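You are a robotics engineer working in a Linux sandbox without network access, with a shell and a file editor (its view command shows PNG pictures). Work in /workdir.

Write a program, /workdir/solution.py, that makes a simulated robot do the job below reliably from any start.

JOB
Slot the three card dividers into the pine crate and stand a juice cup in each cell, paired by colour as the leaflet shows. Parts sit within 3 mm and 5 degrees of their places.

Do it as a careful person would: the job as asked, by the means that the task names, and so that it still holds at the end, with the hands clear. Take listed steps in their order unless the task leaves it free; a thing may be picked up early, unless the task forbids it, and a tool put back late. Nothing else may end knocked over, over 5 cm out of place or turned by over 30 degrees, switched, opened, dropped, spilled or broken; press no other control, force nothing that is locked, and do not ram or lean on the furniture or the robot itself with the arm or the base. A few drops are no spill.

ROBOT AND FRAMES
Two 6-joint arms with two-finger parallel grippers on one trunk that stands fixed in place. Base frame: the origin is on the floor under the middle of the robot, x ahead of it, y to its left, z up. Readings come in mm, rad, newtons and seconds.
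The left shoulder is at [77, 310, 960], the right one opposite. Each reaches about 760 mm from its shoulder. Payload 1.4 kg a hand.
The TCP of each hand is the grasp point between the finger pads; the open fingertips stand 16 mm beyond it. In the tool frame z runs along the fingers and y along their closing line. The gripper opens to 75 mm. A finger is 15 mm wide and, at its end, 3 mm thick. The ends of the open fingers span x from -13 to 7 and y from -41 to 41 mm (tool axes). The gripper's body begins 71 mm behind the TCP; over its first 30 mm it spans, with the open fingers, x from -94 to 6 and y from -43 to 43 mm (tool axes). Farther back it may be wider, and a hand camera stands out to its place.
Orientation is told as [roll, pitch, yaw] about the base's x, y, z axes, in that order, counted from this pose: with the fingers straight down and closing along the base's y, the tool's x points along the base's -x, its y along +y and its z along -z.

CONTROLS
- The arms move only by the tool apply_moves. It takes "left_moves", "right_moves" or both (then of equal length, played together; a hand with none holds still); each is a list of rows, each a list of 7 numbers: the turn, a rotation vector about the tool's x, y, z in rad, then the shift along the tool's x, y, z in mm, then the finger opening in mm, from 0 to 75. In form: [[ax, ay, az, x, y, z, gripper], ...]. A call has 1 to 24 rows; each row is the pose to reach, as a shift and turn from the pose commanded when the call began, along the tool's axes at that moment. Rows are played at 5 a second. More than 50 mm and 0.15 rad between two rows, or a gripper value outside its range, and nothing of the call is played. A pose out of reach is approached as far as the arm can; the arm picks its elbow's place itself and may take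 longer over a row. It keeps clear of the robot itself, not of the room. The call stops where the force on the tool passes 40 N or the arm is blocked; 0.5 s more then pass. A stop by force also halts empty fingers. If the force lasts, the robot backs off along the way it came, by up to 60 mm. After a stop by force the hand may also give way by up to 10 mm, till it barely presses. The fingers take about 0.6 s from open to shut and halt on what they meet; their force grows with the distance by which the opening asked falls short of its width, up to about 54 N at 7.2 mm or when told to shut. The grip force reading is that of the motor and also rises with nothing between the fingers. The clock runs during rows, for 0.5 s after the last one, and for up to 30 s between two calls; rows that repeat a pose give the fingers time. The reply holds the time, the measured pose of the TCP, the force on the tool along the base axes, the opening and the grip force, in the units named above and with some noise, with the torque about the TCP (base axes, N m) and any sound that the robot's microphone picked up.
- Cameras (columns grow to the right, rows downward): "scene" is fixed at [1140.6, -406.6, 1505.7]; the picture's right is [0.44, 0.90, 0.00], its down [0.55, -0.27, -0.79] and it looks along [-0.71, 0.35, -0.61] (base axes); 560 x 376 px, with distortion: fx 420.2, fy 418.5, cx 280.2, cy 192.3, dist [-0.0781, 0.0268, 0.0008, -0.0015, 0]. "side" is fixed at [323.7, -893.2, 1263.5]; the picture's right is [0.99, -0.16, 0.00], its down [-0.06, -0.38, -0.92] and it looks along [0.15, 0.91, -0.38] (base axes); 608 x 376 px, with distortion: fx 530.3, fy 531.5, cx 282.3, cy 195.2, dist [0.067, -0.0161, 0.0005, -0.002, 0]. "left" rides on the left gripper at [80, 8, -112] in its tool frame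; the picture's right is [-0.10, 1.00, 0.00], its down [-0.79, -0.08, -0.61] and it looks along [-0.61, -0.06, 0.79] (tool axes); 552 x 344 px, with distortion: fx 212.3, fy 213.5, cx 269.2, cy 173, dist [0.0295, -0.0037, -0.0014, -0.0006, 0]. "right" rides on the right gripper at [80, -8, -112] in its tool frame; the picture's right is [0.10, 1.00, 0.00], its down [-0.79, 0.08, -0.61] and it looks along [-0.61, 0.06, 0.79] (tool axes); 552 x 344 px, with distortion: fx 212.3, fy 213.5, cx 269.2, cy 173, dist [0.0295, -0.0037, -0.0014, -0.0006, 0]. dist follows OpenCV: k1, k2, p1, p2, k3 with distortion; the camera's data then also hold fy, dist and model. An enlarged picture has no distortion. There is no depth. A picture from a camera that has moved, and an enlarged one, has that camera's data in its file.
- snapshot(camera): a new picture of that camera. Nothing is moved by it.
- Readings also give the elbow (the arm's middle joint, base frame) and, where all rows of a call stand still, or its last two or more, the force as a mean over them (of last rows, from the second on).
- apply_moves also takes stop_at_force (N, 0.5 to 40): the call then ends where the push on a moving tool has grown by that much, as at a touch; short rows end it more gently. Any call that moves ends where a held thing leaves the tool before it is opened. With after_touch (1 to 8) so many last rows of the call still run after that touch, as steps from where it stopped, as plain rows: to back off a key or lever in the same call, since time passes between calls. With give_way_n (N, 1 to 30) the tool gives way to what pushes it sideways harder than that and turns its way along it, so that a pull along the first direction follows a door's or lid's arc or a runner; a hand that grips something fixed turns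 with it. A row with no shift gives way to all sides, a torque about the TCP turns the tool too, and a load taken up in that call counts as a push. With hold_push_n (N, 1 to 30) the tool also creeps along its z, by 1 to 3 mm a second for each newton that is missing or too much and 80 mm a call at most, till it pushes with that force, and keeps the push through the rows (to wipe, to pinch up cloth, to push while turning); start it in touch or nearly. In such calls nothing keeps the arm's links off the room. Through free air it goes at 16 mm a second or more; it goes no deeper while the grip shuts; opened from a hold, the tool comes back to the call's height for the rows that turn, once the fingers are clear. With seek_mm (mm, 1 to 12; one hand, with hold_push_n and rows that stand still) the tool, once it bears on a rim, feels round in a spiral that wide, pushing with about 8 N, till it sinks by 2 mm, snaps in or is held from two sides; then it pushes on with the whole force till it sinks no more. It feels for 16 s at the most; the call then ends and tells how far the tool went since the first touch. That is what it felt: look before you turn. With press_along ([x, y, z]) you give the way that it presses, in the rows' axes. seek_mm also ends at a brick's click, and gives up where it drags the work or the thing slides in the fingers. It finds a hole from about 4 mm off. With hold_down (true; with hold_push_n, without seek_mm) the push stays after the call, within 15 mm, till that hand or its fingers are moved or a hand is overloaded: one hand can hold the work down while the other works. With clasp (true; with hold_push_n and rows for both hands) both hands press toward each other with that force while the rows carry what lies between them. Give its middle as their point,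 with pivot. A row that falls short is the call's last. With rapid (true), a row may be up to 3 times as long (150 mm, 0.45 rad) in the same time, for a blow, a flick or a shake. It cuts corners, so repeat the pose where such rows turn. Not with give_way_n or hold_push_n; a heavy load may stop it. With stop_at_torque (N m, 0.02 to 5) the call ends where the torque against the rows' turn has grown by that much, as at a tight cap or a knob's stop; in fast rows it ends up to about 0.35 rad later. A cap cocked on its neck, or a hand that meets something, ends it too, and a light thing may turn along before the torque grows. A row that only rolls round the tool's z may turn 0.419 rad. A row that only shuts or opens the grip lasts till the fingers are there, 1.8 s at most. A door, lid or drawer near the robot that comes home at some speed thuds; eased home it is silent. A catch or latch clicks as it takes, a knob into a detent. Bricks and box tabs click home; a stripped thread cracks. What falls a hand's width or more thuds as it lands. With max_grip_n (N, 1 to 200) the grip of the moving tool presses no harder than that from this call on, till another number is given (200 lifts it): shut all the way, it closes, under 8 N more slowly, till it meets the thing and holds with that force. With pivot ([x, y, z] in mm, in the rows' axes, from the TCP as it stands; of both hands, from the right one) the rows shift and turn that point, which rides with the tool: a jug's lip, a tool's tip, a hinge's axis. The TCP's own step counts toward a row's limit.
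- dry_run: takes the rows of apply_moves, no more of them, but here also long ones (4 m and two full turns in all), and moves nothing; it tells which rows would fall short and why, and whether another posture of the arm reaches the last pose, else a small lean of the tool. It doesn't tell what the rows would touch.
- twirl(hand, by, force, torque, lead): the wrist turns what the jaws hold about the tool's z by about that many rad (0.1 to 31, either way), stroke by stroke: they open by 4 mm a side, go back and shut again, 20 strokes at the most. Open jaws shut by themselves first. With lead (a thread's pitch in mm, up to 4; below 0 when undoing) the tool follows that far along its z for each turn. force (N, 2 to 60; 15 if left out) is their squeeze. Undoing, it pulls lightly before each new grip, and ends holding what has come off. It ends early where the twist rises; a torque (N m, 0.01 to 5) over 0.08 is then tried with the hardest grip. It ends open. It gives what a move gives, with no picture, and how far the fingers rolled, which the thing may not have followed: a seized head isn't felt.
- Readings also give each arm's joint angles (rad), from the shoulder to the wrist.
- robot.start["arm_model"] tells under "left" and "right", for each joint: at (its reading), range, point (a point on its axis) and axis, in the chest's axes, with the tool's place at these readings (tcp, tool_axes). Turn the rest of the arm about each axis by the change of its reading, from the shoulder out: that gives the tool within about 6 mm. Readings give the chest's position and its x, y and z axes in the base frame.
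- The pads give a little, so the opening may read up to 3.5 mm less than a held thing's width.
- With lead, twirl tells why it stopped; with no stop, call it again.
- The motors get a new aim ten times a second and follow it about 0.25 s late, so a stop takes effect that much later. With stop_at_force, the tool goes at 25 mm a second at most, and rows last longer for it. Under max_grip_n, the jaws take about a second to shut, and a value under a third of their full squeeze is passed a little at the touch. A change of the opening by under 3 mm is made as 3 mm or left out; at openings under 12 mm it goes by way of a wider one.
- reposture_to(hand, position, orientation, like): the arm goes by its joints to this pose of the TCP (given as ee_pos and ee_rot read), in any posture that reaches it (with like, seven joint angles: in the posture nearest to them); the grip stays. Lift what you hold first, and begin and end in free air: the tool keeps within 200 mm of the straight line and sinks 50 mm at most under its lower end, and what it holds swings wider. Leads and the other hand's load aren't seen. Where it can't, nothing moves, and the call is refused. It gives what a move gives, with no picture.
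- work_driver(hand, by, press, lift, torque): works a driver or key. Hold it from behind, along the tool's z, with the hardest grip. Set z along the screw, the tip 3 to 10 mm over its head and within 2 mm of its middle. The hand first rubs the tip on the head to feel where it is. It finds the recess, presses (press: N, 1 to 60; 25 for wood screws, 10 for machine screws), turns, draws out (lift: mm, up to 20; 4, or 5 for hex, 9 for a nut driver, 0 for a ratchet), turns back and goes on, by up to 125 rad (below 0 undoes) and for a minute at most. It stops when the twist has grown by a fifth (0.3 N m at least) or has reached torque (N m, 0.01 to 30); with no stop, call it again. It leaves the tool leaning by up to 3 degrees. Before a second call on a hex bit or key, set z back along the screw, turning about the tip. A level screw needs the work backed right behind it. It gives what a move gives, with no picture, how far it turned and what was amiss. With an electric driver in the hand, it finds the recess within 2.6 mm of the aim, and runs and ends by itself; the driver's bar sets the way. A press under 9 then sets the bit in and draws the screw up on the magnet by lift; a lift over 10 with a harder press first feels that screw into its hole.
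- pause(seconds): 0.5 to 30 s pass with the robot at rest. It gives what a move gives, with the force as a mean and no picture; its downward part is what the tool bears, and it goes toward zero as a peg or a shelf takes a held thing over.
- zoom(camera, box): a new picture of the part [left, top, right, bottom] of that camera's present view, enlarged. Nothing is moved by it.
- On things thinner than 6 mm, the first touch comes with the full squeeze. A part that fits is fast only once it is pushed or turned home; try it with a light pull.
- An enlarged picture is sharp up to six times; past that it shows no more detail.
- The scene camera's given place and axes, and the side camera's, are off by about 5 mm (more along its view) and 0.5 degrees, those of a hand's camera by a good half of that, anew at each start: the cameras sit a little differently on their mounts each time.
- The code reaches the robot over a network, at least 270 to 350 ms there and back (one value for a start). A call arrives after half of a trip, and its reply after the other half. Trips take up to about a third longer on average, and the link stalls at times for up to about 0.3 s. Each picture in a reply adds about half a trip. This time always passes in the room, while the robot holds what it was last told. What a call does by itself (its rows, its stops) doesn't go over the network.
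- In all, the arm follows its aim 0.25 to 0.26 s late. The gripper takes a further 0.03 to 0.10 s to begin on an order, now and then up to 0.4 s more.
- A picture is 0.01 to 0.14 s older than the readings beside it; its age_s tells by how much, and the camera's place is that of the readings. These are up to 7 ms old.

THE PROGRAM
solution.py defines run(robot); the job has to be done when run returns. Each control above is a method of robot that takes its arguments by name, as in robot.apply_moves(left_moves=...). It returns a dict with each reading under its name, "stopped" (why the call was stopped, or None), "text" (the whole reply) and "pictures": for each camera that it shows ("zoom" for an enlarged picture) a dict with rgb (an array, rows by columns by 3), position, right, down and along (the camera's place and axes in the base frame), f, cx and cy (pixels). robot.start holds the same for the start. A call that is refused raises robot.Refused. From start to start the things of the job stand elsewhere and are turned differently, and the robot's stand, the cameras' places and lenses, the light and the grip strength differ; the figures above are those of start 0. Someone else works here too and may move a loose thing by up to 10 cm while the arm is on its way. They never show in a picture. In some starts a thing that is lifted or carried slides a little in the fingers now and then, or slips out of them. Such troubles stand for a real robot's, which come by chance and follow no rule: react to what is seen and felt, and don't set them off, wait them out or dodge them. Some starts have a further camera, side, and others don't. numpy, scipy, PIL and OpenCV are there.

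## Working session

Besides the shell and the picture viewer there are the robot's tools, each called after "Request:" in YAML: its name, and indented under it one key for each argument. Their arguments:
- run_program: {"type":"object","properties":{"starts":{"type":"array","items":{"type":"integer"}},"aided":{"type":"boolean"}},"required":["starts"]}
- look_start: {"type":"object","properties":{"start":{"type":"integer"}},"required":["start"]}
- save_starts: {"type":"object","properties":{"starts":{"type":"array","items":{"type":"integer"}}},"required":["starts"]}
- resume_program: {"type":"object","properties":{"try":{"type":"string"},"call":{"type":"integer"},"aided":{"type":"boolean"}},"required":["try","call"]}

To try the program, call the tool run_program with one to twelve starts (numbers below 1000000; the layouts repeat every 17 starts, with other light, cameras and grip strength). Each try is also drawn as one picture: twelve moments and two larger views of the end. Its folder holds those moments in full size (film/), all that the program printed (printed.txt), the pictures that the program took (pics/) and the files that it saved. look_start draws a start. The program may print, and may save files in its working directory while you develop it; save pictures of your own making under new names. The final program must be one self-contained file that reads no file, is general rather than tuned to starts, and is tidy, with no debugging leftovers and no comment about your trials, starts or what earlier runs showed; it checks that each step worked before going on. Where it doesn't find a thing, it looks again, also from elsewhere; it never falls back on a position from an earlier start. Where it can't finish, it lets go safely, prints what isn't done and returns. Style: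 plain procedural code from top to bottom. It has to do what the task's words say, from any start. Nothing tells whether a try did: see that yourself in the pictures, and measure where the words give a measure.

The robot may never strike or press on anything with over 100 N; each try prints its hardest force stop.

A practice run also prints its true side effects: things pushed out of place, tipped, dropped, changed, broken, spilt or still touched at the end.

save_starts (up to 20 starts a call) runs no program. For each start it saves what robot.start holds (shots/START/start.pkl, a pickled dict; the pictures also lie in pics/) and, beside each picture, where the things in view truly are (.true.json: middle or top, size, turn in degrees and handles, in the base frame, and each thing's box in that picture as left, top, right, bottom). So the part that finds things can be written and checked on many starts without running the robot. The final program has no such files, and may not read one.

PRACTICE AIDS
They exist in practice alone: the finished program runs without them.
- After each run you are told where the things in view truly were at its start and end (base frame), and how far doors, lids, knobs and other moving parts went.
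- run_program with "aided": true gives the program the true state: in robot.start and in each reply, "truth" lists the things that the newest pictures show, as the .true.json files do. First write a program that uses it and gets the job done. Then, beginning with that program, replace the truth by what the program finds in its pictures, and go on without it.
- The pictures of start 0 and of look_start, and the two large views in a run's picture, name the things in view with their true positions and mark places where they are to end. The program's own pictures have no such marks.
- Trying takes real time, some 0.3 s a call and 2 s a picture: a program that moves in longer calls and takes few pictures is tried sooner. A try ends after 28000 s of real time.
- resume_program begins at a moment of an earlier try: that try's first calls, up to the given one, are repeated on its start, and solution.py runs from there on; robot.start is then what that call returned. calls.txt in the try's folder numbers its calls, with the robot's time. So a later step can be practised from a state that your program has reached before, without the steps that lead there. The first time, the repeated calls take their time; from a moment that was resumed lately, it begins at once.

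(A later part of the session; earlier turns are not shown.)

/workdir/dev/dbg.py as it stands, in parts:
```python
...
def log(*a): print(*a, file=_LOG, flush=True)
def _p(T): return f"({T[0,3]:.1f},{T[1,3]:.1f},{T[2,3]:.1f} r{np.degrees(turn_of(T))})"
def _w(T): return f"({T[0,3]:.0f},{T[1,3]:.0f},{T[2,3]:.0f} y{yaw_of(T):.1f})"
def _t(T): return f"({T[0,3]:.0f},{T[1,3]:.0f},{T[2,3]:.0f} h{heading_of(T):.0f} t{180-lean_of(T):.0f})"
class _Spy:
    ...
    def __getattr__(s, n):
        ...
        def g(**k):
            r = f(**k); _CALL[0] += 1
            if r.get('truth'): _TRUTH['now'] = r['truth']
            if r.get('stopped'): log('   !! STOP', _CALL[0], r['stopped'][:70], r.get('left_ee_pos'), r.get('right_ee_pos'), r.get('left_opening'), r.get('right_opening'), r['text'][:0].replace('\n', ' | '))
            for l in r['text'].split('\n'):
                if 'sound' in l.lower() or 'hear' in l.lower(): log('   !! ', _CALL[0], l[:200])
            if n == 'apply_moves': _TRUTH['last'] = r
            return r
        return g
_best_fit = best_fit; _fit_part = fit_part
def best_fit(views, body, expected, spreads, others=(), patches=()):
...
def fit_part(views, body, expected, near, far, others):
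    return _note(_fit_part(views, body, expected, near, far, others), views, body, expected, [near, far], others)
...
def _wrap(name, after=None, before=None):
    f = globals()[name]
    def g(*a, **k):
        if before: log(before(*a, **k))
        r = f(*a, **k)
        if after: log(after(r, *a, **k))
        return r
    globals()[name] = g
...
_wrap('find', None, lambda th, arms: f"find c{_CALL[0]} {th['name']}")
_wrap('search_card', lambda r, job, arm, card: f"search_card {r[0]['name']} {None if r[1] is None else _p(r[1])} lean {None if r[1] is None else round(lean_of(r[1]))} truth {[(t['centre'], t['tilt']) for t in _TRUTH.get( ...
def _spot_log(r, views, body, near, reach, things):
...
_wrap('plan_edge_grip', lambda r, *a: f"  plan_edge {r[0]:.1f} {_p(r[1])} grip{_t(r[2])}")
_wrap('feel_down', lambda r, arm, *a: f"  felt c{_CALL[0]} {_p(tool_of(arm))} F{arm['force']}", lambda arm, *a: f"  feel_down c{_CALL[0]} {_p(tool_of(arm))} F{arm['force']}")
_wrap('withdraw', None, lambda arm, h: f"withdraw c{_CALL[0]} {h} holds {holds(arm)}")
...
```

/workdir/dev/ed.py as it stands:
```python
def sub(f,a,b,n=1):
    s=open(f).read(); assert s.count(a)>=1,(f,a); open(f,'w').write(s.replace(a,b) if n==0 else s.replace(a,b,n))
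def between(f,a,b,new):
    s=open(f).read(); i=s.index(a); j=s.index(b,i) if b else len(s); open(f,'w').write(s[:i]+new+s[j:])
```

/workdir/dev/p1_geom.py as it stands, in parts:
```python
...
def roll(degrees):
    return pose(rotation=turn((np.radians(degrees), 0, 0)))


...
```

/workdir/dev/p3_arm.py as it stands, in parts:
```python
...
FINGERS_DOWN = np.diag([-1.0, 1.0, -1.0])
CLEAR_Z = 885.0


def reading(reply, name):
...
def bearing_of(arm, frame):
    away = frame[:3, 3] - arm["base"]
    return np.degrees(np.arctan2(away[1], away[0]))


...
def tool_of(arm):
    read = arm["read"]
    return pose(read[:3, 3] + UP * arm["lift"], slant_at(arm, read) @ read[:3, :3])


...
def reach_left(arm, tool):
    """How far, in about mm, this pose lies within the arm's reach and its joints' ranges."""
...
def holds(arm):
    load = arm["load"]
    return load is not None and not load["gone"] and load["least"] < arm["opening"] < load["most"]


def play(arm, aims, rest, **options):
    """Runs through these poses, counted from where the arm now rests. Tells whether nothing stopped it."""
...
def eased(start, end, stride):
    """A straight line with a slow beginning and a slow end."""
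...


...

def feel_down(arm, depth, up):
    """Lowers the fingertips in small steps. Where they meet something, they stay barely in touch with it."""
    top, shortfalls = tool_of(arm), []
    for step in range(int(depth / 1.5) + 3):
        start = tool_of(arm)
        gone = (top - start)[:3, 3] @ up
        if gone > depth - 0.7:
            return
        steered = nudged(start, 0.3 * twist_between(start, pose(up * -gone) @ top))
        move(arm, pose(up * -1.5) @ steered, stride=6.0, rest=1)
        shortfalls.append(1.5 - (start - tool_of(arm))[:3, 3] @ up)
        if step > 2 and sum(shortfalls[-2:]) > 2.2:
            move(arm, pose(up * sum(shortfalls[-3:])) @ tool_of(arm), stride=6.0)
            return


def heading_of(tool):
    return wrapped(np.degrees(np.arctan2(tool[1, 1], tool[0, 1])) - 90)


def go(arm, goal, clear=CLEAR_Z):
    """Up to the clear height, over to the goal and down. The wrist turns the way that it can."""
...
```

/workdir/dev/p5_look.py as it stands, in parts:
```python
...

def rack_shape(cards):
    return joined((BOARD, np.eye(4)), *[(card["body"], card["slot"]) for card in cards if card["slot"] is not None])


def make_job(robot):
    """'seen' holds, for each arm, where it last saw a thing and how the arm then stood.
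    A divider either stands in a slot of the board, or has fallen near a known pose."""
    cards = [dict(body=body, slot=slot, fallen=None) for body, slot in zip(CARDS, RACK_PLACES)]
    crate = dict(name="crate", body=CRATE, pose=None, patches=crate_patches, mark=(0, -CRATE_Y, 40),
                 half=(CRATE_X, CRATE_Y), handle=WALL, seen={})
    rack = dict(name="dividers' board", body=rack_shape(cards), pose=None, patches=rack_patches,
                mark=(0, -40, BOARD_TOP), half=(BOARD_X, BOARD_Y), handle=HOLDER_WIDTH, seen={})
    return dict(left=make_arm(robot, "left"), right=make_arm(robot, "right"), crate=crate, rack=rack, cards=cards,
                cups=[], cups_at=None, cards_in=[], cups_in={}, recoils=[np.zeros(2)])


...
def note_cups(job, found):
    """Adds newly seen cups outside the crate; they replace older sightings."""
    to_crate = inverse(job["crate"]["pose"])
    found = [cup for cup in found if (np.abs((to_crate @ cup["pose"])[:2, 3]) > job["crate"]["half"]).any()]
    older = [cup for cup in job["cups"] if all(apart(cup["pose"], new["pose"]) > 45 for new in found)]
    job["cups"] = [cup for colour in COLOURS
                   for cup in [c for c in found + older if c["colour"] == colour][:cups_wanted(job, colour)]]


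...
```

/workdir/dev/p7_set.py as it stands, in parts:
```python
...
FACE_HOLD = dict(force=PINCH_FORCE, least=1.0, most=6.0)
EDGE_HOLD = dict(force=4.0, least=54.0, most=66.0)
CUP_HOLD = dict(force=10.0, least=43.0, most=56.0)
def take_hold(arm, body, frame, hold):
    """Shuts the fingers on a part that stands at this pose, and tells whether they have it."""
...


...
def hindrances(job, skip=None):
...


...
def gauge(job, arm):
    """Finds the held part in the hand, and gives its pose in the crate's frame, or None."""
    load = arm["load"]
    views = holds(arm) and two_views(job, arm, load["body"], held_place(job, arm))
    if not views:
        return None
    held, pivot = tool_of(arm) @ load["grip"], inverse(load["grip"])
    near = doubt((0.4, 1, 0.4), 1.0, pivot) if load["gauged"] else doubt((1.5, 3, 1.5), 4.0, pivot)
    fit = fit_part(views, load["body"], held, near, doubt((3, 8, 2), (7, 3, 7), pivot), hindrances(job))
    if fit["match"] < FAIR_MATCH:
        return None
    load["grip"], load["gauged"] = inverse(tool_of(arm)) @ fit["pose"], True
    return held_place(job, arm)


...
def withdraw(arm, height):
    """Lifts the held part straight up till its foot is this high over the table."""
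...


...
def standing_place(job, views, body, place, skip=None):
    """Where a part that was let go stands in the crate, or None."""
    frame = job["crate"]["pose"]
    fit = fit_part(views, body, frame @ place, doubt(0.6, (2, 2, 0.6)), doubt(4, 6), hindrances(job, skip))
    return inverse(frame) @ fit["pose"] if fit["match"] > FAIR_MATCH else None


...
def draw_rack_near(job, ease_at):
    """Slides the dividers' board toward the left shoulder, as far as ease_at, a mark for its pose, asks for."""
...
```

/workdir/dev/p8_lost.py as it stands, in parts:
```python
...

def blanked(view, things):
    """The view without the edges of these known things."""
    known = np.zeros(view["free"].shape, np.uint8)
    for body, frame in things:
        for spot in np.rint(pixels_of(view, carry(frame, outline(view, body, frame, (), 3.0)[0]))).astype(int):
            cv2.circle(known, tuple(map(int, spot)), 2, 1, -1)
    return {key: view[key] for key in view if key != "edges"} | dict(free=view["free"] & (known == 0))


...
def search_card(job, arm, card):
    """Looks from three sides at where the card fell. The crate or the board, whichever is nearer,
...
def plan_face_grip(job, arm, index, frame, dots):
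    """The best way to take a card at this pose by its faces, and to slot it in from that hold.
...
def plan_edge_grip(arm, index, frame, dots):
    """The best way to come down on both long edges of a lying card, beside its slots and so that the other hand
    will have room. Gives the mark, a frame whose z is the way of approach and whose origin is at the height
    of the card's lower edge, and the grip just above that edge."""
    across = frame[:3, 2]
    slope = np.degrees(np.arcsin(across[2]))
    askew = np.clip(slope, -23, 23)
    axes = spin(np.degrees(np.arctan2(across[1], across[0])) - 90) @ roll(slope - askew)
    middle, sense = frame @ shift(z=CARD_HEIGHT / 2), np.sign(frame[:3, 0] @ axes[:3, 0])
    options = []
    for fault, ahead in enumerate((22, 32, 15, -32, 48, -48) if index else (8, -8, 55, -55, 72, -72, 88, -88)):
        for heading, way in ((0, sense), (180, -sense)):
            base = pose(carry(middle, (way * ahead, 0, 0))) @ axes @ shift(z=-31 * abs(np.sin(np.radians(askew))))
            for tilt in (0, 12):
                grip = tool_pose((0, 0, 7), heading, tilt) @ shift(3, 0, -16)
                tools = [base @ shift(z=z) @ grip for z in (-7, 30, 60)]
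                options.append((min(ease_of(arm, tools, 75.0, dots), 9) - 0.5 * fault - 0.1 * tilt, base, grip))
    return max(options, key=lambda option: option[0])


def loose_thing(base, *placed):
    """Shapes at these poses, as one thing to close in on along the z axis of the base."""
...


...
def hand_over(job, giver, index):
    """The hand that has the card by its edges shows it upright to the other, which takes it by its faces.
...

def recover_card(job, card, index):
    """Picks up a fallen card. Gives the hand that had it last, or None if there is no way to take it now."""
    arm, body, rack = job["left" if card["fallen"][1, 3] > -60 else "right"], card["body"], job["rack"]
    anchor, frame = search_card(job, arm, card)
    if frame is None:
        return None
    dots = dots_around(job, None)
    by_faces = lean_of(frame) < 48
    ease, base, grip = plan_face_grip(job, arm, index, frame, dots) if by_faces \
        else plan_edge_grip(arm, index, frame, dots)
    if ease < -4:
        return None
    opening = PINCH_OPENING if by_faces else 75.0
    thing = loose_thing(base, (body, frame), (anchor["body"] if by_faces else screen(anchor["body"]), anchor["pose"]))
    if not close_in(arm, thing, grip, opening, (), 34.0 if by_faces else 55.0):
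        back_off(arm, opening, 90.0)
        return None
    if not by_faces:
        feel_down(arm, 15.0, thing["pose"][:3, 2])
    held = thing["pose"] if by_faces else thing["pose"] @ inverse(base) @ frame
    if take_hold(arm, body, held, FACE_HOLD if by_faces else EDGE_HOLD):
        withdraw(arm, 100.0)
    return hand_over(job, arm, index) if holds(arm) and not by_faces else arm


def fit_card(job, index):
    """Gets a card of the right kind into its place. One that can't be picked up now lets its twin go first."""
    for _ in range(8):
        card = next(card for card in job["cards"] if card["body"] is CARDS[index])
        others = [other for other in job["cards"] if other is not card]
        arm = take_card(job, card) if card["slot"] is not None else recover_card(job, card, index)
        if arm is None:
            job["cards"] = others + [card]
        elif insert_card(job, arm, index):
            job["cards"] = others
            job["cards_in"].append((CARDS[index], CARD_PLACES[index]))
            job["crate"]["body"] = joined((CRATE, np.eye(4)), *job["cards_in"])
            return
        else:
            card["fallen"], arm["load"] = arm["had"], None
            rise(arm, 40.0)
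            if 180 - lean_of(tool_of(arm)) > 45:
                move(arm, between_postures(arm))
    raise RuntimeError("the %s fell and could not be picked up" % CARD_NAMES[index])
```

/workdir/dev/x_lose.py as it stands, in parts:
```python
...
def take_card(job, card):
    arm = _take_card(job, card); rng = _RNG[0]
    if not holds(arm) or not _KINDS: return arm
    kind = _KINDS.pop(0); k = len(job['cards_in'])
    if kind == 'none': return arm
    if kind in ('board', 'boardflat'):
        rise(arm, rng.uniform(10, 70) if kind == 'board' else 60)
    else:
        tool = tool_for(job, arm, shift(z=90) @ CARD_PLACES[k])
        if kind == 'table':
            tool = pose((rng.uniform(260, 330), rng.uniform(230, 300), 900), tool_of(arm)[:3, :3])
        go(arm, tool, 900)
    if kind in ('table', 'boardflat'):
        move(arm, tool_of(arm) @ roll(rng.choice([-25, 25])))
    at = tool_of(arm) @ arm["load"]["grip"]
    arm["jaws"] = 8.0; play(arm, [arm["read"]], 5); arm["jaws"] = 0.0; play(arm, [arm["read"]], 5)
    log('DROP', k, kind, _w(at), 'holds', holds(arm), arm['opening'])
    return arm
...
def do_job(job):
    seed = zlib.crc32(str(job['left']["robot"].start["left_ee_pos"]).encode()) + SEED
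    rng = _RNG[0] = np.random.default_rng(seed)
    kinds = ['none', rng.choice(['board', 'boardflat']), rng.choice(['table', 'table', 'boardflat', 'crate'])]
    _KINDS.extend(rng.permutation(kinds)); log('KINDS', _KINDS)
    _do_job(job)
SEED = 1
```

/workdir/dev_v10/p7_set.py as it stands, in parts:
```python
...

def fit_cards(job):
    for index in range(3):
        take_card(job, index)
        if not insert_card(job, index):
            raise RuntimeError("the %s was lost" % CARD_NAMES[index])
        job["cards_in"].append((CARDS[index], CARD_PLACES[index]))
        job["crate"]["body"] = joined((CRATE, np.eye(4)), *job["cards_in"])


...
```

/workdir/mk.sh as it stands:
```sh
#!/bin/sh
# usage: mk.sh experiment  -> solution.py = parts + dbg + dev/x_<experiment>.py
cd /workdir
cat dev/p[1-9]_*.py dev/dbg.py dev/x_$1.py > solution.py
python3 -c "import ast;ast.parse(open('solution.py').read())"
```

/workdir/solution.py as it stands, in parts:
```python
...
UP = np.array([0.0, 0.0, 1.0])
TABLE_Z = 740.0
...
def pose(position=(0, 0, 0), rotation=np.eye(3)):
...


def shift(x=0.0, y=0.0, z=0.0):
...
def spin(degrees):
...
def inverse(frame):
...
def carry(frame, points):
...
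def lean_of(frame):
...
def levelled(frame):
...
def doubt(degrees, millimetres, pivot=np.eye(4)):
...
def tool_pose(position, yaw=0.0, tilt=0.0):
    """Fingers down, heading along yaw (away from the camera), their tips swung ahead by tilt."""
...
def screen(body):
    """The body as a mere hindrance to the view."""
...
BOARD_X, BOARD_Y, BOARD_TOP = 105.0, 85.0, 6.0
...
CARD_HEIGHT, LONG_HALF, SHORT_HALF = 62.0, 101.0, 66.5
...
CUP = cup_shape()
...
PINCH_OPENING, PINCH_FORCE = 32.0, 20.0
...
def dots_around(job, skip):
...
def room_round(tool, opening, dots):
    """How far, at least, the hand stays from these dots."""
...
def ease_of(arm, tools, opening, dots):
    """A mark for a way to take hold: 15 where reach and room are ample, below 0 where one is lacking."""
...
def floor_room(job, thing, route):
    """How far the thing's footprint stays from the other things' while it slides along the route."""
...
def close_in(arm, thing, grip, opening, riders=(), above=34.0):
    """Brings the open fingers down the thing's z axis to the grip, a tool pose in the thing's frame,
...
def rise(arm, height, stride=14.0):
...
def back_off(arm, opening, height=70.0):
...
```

View /workdir/v/a.png

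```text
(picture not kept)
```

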